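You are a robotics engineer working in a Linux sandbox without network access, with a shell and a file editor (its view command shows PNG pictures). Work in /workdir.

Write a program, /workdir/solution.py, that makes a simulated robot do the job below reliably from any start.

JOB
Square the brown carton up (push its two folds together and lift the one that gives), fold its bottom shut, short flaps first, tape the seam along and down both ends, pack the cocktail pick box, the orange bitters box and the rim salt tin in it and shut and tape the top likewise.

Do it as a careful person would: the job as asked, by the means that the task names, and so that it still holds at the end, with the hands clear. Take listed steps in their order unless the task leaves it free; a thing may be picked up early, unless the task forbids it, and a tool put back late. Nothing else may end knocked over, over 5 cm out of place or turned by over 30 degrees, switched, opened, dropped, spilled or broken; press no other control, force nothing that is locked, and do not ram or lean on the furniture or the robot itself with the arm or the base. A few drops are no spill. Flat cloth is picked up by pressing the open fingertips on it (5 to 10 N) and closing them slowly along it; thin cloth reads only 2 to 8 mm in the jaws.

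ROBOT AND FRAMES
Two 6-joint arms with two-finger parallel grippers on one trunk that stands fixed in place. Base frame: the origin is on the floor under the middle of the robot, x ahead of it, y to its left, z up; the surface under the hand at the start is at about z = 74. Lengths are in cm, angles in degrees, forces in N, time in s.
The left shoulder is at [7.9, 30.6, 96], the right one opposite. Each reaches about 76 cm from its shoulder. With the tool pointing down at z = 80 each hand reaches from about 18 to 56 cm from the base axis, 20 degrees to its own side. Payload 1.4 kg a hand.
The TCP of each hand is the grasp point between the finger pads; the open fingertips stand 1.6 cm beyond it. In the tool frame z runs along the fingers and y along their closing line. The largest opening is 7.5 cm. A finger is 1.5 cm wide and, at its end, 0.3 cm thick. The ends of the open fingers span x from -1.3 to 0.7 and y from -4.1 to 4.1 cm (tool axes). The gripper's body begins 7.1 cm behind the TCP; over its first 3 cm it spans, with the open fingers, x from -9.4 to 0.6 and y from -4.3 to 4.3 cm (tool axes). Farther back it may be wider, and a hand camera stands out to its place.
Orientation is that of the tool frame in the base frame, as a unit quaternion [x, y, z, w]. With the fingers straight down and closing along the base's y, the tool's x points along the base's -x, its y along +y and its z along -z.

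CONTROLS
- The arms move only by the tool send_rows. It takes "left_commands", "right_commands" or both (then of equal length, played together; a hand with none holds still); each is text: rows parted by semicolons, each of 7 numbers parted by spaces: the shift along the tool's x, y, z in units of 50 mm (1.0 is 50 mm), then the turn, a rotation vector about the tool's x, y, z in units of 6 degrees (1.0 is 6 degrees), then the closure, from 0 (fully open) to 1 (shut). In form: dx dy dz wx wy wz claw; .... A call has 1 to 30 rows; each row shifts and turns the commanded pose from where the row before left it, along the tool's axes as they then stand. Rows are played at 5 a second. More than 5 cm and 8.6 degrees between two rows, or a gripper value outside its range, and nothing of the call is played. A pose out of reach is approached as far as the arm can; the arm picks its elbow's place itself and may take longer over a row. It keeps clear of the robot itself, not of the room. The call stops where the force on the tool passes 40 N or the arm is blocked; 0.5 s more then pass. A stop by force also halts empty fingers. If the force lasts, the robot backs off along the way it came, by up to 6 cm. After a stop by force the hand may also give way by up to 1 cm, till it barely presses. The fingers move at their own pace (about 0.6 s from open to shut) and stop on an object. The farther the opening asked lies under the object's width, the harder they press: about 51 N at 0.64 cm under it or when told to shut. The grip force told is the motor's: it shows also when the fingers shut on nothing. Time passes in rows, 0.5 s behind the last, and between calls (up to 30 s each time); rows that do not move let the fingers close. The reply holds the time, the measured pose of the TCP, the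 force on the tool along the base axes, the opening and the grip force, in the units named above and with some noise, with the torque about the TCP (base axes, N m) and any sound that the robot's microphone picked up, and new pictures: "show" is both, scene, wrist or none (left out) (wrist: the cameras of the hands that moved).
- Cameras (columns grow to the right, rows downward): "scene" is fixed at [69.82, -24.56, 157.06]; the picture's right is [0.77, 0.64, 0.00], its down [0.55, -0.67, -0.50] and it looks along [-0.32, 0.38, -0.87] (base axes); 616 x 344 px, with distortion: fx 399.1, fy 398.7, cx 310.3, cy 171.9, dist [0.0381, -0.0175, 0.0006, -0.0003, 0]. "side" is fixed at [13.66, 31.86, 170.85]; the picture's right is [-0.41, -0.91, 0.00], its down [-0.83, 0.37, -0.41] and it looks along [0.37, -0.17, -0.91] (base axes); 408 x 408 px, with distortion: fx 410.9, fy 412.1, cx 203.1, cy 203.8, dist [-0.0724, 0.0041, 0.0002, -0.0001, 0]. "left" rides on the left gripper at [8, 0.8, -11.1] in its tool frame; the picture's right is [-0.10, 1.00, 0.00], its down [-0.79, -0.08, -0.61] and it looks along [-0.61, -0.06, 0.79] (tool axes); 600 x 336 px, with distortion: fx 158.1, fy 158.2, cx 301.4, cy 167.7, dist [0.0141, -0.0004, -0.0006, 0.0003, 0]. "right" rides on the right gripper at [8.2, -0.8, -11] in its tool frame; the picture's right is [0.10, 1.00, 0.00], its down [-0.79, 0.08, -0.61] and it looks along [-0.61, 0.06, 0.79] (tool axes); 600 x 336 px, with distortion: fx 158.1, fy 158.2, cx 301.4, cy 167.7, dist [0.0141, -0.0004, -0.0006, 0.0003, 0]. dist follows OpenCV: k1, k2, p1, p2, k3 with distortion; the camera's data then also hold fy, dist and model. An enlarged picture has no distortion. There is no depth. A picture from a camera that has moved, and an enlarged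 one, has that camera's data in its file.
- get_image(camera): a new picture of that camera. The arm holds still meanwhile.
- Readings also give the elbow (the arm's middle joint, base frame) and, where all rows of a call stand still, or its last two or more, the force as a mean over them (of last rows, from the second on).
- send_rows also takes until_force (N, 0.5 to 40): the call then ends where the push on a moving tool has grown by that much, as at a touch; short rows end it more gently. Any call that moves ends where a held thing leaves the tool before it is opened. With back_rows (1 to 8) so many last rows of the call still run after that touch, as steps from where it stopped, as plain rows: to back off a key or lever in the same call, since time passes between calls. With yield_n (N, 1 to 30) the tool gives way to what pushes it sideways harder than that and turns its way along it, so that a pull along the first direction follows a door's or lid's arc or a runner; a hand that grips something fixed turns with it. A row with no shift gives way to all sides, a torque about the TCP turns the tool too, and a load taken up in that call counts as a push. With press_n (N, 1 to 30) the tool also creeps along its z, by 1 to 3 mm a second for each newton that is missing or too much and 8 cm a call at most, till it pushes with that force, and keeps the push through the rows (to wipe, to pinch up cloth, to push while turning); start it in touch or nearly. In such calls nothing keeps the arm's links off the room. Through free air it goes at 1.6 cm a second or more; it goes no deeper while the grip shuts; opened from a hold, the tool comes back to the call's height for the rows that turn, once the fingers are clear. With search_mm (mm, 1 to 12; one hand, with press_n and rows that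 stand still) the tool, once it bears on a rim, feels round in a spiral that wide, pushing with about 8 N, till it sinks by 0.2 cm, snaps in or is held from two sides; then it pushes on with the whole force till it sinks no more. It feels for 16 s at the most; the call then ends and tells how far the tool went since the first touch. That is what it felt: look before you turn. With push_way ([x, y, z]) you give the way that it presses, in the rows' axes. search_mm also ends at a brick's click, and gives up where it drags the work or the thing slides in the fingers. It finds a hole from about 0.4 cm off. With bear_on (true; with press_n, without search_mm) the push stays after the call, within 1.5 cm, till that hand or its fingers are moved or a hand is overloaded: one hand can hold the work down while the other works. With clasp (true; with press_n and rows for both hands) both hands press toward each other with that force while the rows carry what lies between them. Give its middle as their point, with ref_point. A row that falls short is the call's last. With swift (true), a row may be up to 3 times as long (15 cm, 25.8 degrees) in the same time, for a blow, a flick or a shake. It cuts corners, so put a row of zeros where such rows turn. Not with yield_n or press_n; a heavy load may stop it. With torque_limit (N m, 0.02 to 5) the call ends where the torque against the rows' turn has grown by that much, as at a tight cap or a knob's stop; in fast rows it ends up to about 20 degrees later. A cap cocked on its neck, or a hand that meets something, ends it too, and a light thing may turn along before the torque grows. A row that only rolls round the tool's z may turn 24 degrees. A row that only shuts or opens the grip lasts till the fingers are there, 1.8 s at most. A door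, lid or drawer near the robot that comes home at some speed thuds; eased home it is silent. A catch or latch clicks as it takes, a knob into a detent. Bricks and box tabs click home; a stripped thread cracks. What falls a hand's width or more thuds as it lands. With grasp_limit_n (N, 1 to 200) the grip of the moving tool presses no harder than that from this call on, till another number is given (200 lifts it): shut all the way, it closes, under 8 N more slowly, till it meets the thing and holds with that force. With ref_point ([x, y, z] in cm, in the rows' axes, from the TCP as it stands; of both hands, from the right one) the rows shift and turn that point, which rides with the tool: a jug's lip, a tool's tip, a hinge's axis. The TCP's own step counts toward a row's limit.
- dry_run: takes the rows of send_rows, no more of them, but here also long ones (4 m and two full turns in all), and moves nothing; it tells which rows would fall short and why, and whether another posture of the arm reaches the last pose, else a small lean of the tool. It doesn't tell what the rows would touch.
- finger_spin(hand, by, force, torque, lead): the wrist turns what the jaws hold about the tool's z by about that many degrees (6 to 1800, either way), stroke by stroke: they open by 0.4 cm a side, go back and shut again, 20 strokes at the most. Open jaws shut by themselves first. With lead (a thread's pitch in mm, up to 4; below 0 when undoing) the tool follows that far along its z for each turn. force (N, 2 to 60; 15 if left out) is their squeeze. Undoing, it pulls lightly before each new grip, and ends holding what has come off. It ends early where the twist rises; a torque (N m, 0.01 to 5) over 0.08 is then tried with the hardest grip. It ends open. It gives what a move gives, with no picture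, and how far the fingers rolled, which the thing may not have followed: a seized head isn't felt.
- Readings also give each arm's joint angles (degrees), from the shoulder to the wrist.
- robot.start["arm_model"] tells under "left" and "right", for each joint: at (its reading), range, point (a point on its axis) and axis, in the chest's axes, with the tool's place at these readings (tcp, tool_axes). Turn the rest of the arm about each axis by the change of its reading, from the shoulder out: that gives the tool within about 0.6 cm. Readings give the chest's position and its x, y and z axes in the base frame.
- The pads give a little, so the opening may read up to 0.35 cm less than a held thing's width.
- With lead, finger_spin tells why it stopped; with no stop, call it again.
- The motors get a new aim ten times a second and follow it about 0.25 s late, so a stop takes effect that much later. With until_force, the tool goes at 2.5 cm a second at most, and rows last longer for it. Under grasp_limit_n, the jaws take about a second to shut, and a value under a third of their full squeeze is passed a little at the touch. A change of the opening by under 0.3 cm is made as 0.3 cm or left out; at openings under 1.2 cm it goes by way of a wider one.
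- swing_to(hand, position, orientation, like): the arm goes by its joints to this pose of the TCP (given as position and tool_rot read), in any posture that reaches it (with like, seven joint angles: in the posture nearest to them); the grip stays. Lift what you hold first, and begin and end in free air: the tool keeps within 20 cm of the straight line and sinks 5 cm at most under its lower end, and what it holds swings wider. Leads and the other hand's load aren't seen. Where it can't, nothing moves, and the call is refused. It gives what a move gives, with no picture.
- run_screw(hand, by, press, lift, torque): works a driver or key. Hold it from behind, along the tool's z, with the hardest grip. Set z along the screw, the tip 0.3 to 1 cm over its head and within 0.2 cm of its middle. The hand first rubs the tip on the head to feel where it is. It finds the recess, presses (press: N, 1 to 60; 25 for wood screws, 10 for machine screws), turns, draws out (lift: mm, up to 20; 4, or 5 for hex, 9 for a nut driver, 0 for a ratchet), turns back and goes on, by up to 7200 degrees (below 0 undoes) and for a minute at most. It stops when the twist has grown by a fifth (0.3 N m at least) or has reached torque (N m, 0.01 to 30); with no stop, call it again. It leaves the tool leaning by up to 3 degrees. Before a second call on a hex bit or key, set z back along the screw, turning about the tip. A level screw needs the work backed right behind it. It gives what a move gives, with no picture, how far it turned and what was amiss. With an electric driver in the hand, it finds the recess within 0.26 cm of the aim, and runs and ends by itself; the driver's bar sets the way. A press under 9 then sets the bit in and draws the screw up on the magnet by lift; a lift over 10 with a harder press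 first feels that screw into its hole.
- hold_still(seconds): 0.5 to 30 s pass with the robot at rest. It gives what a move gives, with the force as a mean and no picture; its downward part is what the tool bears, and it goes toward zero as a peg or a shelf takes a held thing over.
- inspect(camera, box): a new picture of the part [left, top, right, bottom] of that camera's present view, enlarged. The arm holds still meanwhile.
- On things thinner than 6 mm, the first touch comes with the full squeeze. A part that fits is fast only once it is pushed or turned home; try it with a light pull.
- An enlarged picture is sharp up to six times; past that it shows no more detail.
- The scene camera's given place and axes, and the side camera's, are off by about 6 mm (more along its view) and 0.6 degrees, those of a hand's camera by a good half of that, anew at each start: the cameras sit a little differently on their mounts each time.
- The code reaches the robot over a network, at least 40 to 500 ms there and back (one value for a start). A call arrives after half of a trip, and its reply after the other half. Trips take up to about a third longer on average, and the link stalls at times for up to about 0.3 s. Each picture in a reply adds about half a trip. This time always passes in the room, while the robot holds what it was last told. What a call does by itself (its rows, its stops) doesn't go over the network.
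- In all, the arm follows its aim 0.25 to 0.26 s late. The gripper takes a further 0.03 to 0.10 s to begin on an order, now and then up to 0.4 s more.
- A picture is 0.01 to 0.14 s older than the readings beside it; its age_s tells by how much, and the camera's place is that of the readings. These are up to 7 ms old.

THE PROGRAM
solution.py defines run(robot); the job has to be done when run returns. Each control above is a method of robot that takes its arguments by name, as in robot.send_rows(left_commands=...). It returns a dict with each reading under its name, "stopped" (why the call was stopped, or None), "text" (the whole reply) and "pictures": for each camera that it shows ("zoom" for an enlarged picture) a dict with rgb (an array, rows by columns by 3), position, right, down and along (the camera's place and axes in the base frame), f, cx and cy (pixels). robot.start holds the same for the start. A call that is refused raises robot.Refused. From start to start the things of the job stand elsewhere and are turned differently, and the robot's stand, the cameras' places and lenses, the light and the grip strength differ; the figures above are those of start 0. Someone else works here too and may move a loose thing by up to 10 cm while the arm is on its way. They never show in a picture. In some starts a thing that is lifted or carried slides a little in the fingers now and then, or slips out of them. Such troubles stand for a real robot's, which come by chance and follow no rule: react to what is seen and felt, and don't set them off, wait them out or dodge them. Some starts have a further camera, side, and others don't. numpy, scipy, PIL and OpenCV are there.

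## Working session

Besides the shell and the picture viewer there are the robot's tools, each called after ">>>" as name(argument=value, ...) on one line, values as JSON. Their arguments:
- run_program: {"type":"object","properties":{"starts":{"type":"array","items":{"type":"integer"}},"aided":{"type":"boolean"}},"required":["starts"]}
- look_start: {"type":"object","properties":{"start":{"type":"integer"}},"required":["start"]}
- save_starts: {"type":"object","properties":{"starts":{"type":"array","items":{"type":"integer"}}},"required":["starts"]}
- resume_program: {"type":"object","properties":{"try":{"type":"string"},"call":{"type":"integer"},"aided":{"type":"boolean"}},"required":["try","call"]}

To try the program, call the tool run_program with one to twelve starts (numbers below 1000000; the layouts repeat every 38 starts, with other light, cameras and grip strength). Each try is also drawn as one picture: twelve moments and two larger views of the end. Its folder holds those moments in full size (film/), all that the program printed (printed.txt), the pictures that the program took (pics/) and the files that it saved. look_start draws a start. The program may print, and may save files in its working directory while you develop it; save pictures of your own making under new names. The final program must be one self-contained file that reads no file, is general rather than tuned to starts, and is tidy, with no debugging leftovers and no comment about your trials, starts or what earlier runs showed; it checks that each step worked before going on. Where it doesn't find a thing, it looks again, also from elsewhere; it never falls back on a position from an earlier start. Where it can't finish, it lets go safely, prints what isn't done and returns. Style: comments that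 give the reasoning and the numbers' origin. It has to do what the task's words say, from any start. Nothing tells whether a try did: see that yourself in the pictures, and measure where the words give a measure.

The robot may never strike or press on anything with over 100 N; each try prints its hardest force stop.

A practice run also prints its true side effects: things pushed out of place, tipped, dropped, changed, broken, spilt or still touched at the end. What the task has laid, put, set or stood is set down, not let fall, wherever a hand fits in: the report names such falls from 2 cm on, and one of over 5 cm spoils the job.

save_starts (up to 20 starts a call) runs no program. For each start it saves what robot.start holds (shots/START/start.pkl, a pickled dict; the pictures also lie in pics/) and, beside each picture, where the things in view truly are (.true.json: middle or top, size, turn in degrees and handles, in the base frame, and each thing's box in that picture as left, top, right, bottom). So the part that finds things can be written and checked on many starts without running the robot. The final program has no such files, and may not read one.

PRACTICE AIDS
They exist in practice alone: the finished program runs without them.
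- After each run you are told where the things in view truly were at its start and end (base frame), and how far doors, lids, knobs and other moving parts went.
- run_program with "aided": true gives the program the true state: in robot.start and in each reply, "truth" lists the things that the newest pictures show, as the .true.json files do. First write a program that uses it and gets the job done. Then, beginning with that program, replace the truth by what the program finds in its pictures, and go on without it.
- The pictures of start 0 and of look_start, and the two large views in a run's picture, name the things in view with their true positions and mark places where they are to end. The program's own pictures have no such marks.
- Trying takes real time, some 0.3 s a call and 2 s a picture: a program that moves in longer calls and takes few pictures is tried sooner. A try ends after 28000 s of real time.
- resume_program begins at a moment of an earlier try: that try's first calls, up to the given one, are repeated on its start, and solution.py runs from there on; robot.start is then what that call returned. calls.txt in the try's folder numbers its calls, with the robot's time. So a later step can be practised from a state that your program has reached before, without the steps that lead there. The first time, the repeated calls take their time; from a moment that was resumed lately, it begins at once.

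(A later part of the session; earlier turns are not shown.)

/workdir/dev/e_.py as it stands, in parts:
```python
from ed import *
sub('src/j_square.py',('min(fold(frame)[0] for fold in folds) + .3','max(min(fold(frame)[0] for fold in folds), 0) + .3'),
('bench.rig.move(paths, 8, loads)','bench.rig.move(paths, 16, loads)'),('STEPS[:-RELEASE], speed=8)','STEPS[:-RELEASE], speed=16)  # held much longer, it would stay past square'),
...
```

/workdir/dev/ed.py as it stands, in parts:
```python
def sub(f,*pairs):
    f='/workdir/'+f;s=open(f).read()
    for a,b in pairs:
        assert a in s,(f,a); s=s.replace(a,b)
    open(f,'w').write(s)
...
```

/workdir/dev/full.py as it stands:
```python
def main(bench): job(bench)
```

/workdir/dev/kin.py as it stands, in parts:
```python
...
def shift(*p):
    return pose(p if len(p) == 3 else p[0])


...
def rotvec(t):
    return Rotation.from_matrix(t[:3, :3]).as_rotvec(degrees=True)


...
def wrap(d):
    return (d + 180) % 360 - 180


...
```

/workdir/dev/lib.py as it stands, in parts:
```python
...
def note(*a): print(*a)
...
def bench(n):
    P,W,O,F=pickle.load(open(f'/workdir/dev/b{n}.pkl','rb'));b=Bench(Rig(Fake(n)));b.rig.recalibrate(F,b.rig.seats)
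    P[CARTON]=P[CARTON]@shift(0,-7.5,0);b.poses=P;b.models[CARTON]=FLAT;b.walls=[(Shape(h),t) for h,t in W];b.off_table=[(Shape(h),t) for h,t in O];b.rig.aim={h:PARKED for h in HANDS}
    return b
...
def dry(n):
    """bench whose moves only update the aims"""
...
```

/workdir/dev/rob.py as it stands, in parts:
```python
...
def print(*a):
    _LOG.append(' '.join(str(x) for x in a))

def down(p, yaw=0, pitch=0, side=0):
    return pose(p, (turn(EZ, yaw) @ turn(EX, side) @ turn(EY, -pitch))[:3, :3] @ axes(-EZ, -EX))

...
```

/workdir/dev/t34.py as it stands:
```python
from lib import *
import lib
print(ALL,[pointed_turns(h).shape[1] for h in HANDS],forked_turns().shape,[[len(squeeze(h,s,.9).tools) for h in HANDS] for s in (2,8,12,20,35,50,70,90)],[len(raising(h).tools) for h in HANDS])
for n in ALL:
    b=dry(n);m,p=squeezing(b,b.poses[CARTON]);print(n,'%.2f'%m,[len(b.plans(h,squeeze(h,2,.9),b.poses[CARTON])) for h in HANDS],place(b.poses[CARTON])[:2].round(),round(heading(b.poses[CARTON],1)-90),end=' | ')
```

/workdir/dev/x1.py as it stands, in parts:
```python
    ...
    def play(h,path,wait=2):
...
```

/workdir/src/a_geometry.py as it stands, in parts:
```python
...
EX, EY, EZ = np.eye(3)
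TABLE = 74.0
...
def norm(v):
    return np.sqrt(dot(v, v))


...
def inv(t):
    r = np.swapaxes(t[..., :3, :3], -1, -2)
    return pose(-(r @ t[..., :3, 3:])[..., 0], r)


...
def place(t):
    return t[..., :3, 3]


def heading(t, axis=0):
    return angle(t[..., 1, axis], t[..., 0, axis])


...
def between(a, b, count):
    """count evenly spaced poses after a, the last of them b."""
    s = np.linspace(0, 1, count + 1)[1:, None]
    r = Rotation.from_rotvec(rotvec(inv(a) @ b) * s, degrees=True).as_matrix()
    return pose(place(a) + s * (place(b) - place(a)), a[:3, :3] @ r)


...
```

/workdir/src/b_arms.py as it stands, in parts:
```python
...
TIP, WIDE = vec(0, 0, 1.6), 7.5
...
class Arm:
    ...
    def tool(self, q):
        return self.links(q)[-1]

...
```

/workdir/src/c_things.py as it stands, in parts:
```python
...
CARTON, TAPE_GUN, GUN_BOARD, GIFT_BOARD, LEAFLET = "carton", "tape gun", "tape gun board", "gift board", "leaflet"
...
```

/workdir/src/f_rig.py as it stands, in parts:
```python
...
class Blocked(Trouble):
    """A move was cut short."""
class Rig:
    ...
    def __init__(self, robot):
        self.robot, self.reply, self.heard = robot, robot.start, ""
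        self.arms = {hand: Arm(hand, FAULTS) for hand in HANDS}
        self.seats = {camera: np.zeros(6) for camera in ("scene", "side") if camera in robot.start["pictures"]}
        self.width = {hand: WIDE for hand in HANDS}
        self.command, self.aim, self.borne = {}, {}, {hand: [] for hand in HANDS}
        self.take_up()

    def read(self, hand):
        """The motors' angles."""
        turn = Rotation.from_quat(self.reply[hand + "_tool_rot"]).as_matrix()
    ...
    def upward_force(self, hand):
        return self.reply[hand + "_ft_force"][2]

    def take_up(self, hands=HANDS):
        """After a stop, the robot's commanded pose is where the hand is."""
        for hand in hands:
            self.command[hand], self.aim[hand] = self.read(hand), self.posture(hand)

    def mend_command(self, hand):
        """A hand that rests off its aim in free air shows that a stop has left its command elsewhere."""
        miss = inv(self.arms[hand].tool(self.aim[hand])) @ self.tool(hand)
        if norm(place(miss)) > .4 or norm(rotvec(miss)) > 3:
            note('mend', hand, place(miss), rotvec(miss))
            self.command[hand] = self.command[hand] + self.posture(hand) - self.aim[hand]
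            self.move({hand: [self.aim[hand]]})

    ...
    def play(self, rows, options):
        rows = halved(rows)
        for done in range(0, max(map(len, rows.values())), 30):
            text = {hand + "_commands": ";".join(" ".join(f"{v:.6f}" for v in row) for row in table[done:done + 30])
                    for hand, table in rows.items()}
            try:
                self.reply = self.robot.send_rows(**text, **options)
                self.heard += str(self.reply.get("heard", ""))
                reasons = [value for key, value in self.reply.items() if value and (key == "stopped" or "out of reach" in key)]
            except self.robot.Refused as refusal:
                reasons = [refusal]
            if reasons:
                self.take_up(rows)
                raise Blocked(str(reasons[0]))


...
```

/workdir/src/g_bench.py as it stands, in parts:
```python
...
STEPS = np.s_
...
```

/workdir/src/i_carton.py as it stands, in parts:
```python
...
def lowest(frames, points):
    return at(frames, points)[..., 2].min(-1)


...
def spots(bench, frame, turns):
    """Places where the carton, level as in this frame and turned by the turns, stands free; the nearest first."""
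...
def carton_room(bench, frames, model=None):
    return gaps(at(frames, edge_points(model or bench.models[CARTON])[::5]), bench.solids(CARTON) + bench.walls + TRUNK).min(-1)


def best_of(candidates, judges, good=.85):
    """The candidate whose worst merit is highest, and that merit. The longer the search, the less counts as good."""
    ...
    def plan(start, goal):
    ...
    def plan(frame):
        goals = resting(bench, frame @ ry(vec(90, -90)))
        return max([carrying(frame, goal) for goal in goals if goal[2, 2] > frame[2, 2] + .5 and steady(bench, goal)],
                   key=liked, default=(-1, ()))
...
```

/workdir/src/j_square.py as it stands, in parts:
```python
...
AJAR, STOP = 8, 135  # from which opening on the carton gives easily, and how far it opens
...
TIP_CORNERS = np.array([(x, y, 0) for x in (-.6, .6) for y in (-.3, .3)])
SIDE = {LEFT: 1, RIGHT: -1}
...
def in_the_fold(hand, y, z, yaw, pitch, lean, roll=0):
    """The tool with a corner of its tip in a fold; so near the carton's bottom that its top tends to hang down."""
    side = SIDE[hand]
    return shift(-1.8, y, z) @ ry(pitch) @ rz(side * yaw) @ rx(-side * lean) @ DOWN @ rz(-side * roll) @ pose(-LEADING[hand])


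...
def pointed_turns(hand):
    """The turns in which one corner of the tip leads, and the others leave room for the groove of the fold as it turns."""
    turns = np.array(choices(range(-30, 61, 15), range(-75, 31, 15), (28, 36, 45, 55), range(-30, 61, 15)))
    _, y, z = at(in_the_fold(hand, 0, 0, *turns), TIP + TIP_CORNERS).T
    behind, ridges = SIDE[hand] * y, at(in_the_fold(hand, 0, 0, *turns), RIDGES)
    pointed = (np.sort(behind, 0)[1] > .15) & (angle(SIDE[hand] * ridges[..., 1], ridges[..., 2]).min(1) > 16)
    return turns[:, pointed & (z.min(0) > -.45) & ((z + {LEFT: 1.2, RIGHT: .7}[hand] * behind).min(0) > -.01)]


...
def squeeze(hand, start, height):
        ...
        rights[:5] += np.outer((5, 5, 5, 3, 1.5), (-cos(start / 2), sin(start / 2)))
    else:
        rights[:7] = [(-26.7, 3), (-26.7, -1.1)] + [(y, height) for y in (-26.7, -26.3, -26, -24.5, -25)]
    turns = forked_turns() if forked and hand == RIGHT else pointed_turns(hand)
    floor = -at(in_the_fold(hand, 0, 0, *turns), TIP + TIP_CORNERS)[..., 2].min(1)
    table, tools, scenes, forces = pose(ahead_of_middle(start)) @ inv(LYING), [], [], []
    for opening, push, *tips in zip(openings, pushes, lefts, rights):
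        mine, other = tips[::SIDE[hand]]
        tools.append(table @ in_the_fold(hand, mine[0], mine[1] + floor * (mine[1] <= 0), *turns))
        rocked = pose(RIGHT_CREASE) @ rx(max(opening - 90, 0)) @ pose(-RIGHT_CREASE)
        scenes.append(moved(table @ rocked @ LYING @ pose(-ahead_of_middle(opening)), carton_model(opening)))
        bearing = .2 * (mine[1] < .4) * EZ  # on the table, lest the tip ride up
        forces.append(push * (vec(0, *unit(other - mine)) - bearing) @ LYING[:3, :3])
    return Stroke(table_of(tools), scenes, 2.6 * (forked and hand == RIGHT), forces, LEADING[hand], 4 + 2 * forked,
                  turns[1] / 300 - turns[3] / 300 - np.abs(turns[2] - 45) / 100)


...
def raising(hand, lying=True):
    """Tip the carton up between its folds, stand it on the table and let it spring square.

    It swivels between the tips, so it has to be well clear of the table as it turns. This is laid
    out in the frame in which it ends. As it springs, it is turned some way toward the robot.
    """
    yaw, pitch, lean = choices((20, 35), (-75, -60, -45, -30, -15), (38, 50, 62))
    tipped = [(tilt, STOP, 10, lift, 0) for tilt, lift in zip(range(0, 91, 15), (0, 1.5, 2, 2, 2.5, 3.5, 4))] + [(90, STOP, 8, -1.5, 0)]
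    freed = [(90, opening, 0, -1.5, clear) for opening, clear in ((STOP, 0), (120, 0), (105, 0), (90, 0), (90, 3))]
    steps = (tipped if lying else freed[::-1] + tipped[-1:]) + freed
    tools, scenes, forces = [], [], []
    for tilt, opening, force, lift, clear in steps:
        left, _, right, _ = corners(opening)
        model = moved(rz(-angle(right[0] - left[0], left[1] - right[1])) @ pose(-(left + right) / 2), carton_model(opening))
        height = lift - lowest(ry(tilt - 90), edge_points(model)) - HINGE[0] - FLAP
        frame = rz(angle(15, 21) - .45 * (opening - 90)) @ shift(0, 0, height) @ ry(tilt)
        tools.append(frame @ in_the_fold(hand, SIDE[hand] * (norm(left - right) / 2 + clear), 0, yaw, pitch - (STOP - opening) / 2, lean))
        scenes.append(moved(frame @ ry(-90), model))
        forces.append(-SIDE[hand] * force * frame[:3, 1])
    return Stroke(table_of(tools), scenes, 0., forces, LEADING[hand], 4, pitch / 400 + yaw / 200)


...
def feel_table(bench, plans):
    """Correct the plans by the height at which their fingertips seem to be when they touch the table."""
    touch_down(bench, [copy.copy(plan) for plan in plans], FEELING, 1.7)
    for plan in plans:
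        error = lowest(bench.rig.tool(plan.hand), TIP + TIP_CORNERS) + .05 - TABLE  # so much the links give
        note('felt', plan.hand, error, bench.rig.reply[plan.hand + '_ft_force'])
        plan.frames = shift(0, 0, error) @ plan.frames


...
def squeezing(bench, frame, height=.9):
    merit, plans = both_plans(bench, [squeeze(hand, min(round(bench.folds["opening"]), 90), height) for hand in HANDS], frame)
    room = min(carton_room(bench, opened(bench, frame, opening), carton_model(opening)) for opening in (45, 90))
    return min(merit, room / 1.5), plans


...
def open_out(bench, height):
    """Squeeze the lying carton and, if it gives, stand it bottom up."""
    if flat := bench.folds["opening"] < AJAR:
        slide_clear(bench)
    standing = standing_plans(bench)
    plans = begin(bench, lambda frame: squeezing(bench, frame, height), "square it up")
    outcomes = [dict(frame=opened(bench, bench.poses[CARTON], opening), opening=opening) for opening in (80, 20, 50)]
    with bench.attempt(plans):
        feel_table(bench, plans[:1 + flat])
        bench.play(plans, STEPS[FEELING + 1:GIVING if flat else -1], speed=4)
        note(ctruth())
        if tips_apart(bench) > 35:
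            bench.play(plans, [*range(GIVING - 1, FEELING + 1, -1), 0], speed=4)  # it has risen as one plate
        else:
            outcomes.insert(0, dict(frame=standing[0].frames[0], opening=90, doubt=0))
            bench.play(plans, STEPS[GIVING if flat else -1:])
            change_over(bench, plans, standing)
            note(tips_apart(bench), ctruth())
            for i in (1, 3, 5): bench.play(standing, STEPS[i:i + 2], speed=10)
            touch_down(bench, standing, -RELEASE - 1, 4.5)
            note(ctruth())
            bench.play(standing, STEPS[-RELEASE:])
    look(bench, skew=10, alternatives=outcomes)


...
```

```bash
cd /workdir/dev; cat ed.py; cat > e_tmp.py <<'EOF'
from ed import *
sub('j_square',
('''    """The tool with a corner of its tip in a fold; so near the carton's bottom that its top tends to hang down."""
    side = SIDE[hand]
    return shift(-1.8, y, z)''','''    """The tool with a corner of its tip in the middle of a fold."""
    side = SIDE[hand]
    return shift(0, y, z)'''),
('(z.min(0) > -.45)','(z.min(0) > -.4)'),
('''        tools.append(table @ in_the_fold(hand, mine[0], mine[1] + floor * (mine[1] <= 0), *turns))
''','''        z = mine[1] + floor if mine[1] <= 0 else np.maximum(mine[1], floor + .15)  # a tip that is pushed along the table jams
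        tools.append(table @ in_the_fold(hand, mine[0], z, *turns))
'''),
('bearing = .2 * (mine[1] < .4) * EZ','bearing = .2 * (mine[1] <= 0) * EZ'),
('''    tipped = [(tilt, STOP, 10, lift, 0) for tilt, lift in zip(range(0, 91, 15), (0, 1.5, 2, 2, 2.5, 3.5, 4))] + [(90, STOP, 8, -1.5, 0)]
''','''    tipped = [(tilt, STOP, 13, lift, 0) for tilt, lift in zip((0, *range(0, 91, 15)), (0, 1.5, 2, 2, 2, 2.5, 3.5, 4))] + [(90, STOP, 9, -1.5, 0)]
'''),
('for i in (1, 3, 5): bench.play(standing, STEPS[i:i + 2], speed=10)','for i, j in ((1, 2), (2, 4), (4, 6), (6, 8)): bench.play(standing, STEPS[i:j], speed=10)'),
('''        error = lowest(bench.rig.tool(plan.hand), TIP + TIP_CORNERS) + .05 - TABLE  # so much the links give
        note('felt', plan.hand, error, bench.rig.reply[plan.hand + '_ft_force'])
''','''        error = lowest(bench.rig.tool(plan.hand), TIP + TIP_CORNERS) + bench.rig.upward_force(plan.hand) / 200 - TABLE  # the links give
        note('felt', plan.hand, error, bench.rig.reply[plan.hand + '_ft_force'])
        if abs(error) > .9:
            raise Blocked("a fingertip does not meet the table where it should")
'''))
sub('f_rig',
('''        self.take_up()

''','''        self.take_up()
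        self.doubtful = set()

'''),
('''        miss = inv(self.arms[hand].tool(self.aim[hand])) @ self.tool(hand)
        if norm(place(miss)) > .4 or norm(rotvec(miss)) > 3:
''','''        miss = inv(self.arms[hand].tool(self.aim[hand])) @ self.tool(hand)
        if norm(place(miss)) < .4 and norm(rotvec(miss)) < 3:
            self.doubtful.discard(hand)
        if hand in self.doubtful:
'''),
('''                self.take_up(rows)
''','''                self.take_up(rows)
                self.doubtful.update(rows)
'''))
EOF
python3 e_tmp.py; cat lib.py; python3 t34.py
```

```text
def sub(f,*pairs):
    f='/workdir/'+f;s=open(f).read()
    for a,b in pairs:
        assert a in s,(f,a); s=s.replace(a,b)
    open(f,'w').write(s)
def cut(f,a,b,new):
    f='/workdir/'+f;s=open(f).read();i=s.index(a);j=s.index(b,i+1) if b else len(s)
    open(f,'w').write(s[:i]+new+s[j:])
import glob as _g,os,sys,time
os.environ['OMP_NUM_THREADS']='1';os.environ['OPENBLAS_NUM_THREADS']='1'
from common import truth,start,save,grid,loadpic,ortho,pickle,json,glob
for _f in sorted(_g.glob('/workdir/src/*.py')): exec(compile(open(_f).read(),_f,'exec'))
np.set_printoptions(precision=2,suppress=True,linewidth=200)
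class Fake:
    def __init__(s,n): s.start=start(n)
FLAT=moved(LYING,carton_model(2))
def trueposes(T):
    P={};T=dict(T)
    if 'red tape gun' in T: T['tape gun']=T['red tape gun']
    if 'brown carton back wall' in T:
        c=T['brown carton back wall'];a=c['axis'];yaw=T['brown carton']['yaw']+90 if 'brown carton' in T else angle(-a[1],-a[0])
        P[CARTON]=shift(*c['centre'][:2],74)@rz(yaw)@shift(0,7.5,0)
    for k in MODELS:
        if k in T: P[k]=pose(T[k]['centre'])@rz(T[k]['yaw']+90*(k=='tape gun board'))
    return P
def show(v,model,others=(),sc=1.5,reach=.4):
    im=cv2.resize(v.rgb.clip(0,255).astype(np.uint8),None,fx=sc,fy=sc,interpolation=cv2.INTER_CUBIC)
    o=Outline(v,model,others);a=o.pixels.copy();o.match(reach)
    for p,q,f,s in zip(a,o.pixels,o.found,o.scale):
        ok=f and norm(p-q)/s<.2
        cv2.circle(im,tuple(np.int32((p+.5)*sc).tolist()),1,(0,255,0) if ok else (255,0,255),-1)
    return im
class _U(pickle.Unpickler):
    def persistent_load(s,k): return globals().get(k)
def load(f): return _U(open(sorted(glob.glob('/workdir/runs/'+f))[-1],'rb')).load()
def views(run):
    V=load(run+'/views.pkl')
    for v in V:
        v.rgb=(cv2.imdecode(v.rgb,1) if v.rgb.ndim<3 else v.rgb).astype(np.float32);soft=cv2.GaussianBlur(v.rgb,(0,0),.8)+6;v.chroma=-1.5*np.diff(soft)/soft.sum(-1,keepdims=True)
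    return V
def note(*a): print(*a)
def sv(n):
    D,poses,faults,seats,T,E=pickle.load(open(f'/tmp/sv{n}.pkl','rb'));V=[]
    for d in D: v=View.__new__(View);v.__dict__.update(d);v.stance={h:s[::2] for h,s in v.stance.items()};V.append(v)
    b=Bench(Rig(Fake(n%38)));b.rig.recalibrate({h:np.delete(f,12) for h,f in faults.items()},seats);b.poses=poses;b.models[CARTON]=FLAT
    return b,V,T,E
def crop(v,P,half,size=300,model=None):
    u=v.project(P);r=half*v.focus[0]/dot(P-place(v.eye),v.eye[:3,2]);k=size/2/r
    M=np.array([[k,0,size/2-k*u[0]],[0,k,size/2-k*u[1]]]);im=cv2.warpAffine(v.rgb.clip(0,255).astype(np.uint8),M,(size,size),flags=cv2.INTER_CUBIC)
    for sh,t in model or []:
        if not hasattr(sh,'points'): sh=Shape(sh.half,CARD,sh.round)
        for p in v.project(at(t,sh.points)): cv2.circle(im,tuple(np.int32(np.round(M@[*p,1])).tolist()),1,(0,255,255),-1)
    return im
ALL=sorted(int(f[14:-4]) for f in glob.glob("/workdir/dev/b[0-9]*.pkl"))
def bench(n):
    P,W,O,F=pickle.load(open(f'/workdir/dev/b{n}.pkl','rb'));b=Bench(Rig(Fake(n)));b.rig.recalibrate(F,b.rig.seats)
    P[CARTON]=P[CARTON]@shift(0,-7.5,0);b.poses=P;b.models[CARTON]=FLAT;b.walls=[(Shape(h),t) for h,t in W];b.off_table=[(Shape(h),t) for h,t in O];b.rig.aim={h:PARKED for h in HANDS}
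    return b
class Dummy:
    def hold_still(s,**k): pass
def dry(n):
    """bench whose moves only update the aims"""
    global look
    b=bench(n);r=b.rig;r.robot=Dummy();set_carton(b,b.poses[CARTON]@LYING)
    def move(paths,speed=8,loads=None,widths=None,rest=1,**o):
        for h,q in paths.items(): r.aim[h]=np.array(q)[-1];r.width[h]=float(np.ravel((widths or {}).get(h,r.width[h]))[-1])
    r.move=move;r.opening=lambda h:r.width[h];r.posture=lambda h:r.aim[h]
    G=globals();G['look']=lambda *a,**k:None;G['locate']=G['feel_gun']=G['look'];G['holds']=lambda *a:True
    return b
def top(b,extra=(),plans=(),sc=3.2):
    im=np.full((int(130*sc),int(160*sc),3),255,np.uint8)
    P=lambda p:np.int32(np.stack([(80-p[...,1])*sc,(105-p[...,0])*sc],-1))
    def draw(model,c):
        for sh,t in model:
            if sh.round: pts=np.array([(sh.half[0]*cos(a),sh.half[0]*sin(a),z*sh.half[2]) for a in range(0,360,20) for z in (-1,1)])
            else: pts=np.array(list(itertools.product((-1,1),repeat=3)))*sh.half
            cv2.polylines(im,[cv2.convexHull(P(at(t,pts)))],True,c,1)
    draw(TRUNK,(0,0,0));draw(b.walls,(0,0,255));draw(b.off_table,(0,160,0));draw(b.solids(),(180,100,0));draw(extra,(255,0,0))
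    for pl in plans:
        for p,r in zip(pl.balls[len(pl.balls)//2],pl.radii): cv2.circle(im,tuple(P(p).tolist()),int(r*sc),(120,120,120),1)
    for h in HANDS: cv2.circle(im,tuple(P(MOUNT[h]).tolist()),4,(0,0,0),-1)
    return im
def ctruth(): return ''
def why(b,hand,q):
    body,o=b.body(hand),b.body(OTHER[hand]);B=body.balls(q);d={k:moved(t,b.models[k]) for k,t in b.poses.items()};d.update(walls=b.walls,table=TABLE_TOP,ceil=CEILING)
    r={k:(gaps(B,m)-body.radii)[body.part>0].min() for k,m in d.items()};r['own']=own_gap(body,B)+1;r['other']=gap_between(B,body.radii,o.balls(b.rig.aim[o.arm.hand]),o.radii)
    return np.int32(q),{k:round(float(v),1) for k,v in r.items() if v<4}
_go=Bench.go
def go_(s,hand,goal,*a,**k):
    try: _go(s,hand,goal,*a,**k)
    except Trouble:
        print(hand,'from',*why(s,hand,s.rig.aim[hand]),'to',*why(s,hand,goal));raise
Bench.go=go_
[0, 1, 2, 3, 4, 5, 6, 7, 8, 9, 10, 11, 12, 13, 14, 15, 16, 17, 18, 21, 22, 28, 35] [253, 100] (4, 72) [[207, 92], [207, 63], [207, 63], [207, 63], [207, 63], [207, 68], [207, 70], [207, 71]] [30, 30]
0 0.68 [22, 26] [39.  5.] -15 | 1 0.93 [50, 23] [35.  1.] -1 | 2 0.92 [61, 17] [39. -3.] 16 | 3 -1.60 [15, 0] [ 29. -21.] -49 | 4 0.95 [90, 30] [38. -6.] 4 | 5 -1.00 [43, 0] [36.  3.] 6 | 6 0.22 [7, 21] [32. -7.] -1 | 7 0.33 [64, 1] [46.  2.] 40 | 8 0.95 [87, 20] [45. -4.] 21 | 9 -1.79 [51, 0] [ 21. -21.] -49 | 10 -1.00 [46, 0] [37. -1.] 3 | 11 0.46 [12, 21] [37. -6.] 14 | 12 -1.00 [0, 17] [37. 20.] 46 | 13 0.83 [72, 8] [ 35. -10.] 0 | 14 -1.00 [1, 21] [50. 10.] 13 | 15 0.25 [5, 31] [32.  0.] 11 | 16 -1.00 [1, 28] [35. 23.] 30 | 17 -1.63 [1, 32] [30. -5.] 20 | 18 0.24 [6, 27] [36. -6.] 11 | 21 0.92 [39, 15] [35.  5.] 0 | 22 0.95 [64, 43] [47.  2.] -9 | 28 -1.00 [9, 0] [ 33. -31.] -54 | 35 -1.79 [74, 0] [ 22.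 -24.] -35 | Traceback (most recent call last):
  File "/workdir/dev/e_tmp.py", line 2, in <module>
    sub('j_square',
    ~~~^^^^^^^^^^^^
    ('''    """The tool with a corner of its tip in a fold; so near the carton's bottom that its top tends to hang down."""
    ^^^^^^^^^^^^^^^^^^^^^^^^^^^^^^^^^^^^^^^^^^^^^^^^^^^^^^^^^^^^^^^^^^^^^^^^^^^^^^^^^^^^^^^^^^^^^^^^^^^^^^^^^^^^^^^^^^^^^^^
    ...<19 lines>...
                raise Blocked("a fingertip does not meet the table where it should")
                ^^^^^^^^^^^^^^^^^^^^^^^^^^^^^^^^^^^^^^^^^^^^^^^^^^^^^^^^^^^^^^^^^^^^
    '''))
    ^^^^^
  File "/workdir/dev/ed.py", line 2, in sub
    f='/workdir/'+f;s=open(f).read()
                      ~~~~^^^
FileNotFoundError: [Errno 2] No such file or directory: '/workdir/j_square'
```

```bash
cd /workdir/dev; sed -i "s#f='/workdir/'+f;#f='/workdir/'+(f if '/' in f else 'src/'+f+'.py');#" ed.py; python3 e_tmp.py && python3 t34.py; echo; ./B full.py; cat S W X
```

```text
[0, 1, 2, 3, 4, 5, 6, 7, 8, 9, 10, 11, 12, 13, 14, 15, 16, 17, 18, 21, 22, 28, 35] [186, 92] (4, 72) [[144, 81], [144, 63], [144, 63], [144, 63], [144, 63], [144, 68], [144, 70], [144, 71]] [30, 30]
0 0.82 [34, 30] [39.  5.] -15 | 1 1.00 [47, 23] [35.  1.] -1 | 2 0.51 [48, 12] [39. -3.] 16 | 3 -1.60 [18, 0] [ 29. -21.] -49 | 4 0.95 [58, 29] [38. -6.] 4 | 5 -1.00 [36, 0] [36.  3.] 6 | 6 0.56 [16, 17] [32. -7.] -1 | 7 0.99 [49, 6] [46.  2.] 40 | 8 1.00 [50, 18] [45. -4.] 21 | 9 -1.79 [56, 0] [ 21. -21.] -49 | 10 -1.00 [50, 0] [37. -1.] 3 | 11 0.54 [26, 18] [37. -6.] 14 | 12 -1.00 [0, 13] [37. 20.] 46 | 13 0.88 [57, 10] [ 35. -10.] 0 | 14 -1.00 [1, 17] [50. 10.] 13 | 15 0.61 [5, 34] [32.  0.] 11 | 16 -1.00 [0, 22] [35. 23.] 30 | 17 -1.63 [0, 31] [30. -5.] 20 | 18 0.53 [8, 25] [36. -6.] 11 | 21 0.87 [37, 22] [35.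  5.] 0 | 22 1.00 [50, 34] [47.  2.] -9 | 28 -1.00 [1, 0] [ 33. -31.] -54 | 35 -1.79 [54, 0] [ 22. -24.] -35 | 
#!/bin/bash
# S run: one short summary per start
for d in /workdir/runs/$1*; do echo "$(basename $d): $(grep '== s' $d/log.txt | awk '{printf "%s@%s ", $3, $1}') $(grep '== s' $d/log.txt | tail -1 | grep -o '[0-9]*s cpu.*')"; grep "MISHAP\|BLOCKED\|GAVE\|DONE\|FAIL\|False" $d/log.txt | cut -c1-${2:-150} | head -${3:-4}; done
#!/bin/bash
# W run from to: log without flap truth
/workdir/dev/G $1 400 | awk -v a=$2 -v b=$3 '$1+0>=a && $1+0<=b' | sed -E 's/ b [-0-9 ]+ t [-0-9 ]+$//; s/\[\] //; s/y None t None //' | grep -v "look \[[0-9. ]\{2,4\}\] \[[-0. 1]*\]" | cut -c1-120
#!/usr/bin/env python3
"""X run from to: leading corners relative to the folds (along fold, across toward short wall), from truth"""
import sys;sys.path.insert(0,'/workdir/dev')
from lib import *
calls,_=pickle.load(open(sorted(glob.glob('/workdir/runs/'+sys.argv[1]+'/calls.pkl'))[-1],'rb'));b=load(sys.argv[1]+'/end.pkl')
np.set_printoptions(precision=1)
for n,k,r in calls:
    if 'left_position' not in r or not int(sys.argv[2])<=n<=int(sys.argv[3]): continue
    T={t['name'][13:]:t for t in r.get('truth',[]) if t['name'].startswith('brown carton')};b.rig.reply=r
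    P={h:at(b.rig.tool(h),LEADING[h]) for h in HANDS};out=[];w=None
    for h in HANDS:
        if h+' wall' in T:
            w=T[h+' wall'];ax=unit(vec(*w['axis']));u=unit(vec(*w['centre'])-w['pivot']);d=P[h]-w['pivot'];out+=[h[0],vec(d@ax,d@u,d@np.cross(ax,u))]
    if w: print(n,*out,'D %.2f'%norm(P[LEFT]-P[RIGHT]),'z %.1f %.1f'%(P[LEFT][2],P[RIGHT][2]),'raised %d'%angle(norm(ax[:2]),ax[2]),'W%d'%T.get('left wall',{}).get('now',-1),*['F%d,%d,%d'%tuple(r[h+'_ft_force']) for h in HANDS])
```

```bash
cd /workdir/dev; cat > t37.py <<'EOF'
from lib import *
import lib
for n in map(int,sys.argv[1:]):
    b=dry(n);f=b.poses[CARTON];t0=time.time();out=[]
    for name,turns,nogun in (('shift',[0],0),('turn',range(-40,41,10),0),('shift-nogun',[0],1)):
        if nogun: b.poses.pop(TAPE_GUN)
        S=spots(b,f,turns);g,m=best_of(S,[lambda g:squeezing(b,g)[0]],.6)
        out.append((name,len(S),round(float(m),2),g is not None and ((place(g)-place(f))[:2].round(),round(wrap(heading(g,1)-heading(f,1))),round(float(carton_room(b,between(f,g,7)).min()),1))))
    print(n,'room %.1f'%carton_room(b,f),out,'%.0fs'%(time.time()-t0),flush=True)
EOF
nohup python3 t37.py 5 10 14 17 12 16 3 28 9 35 > /tmp/t37.txt 2>&1 &
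```

```text
(no output)
```

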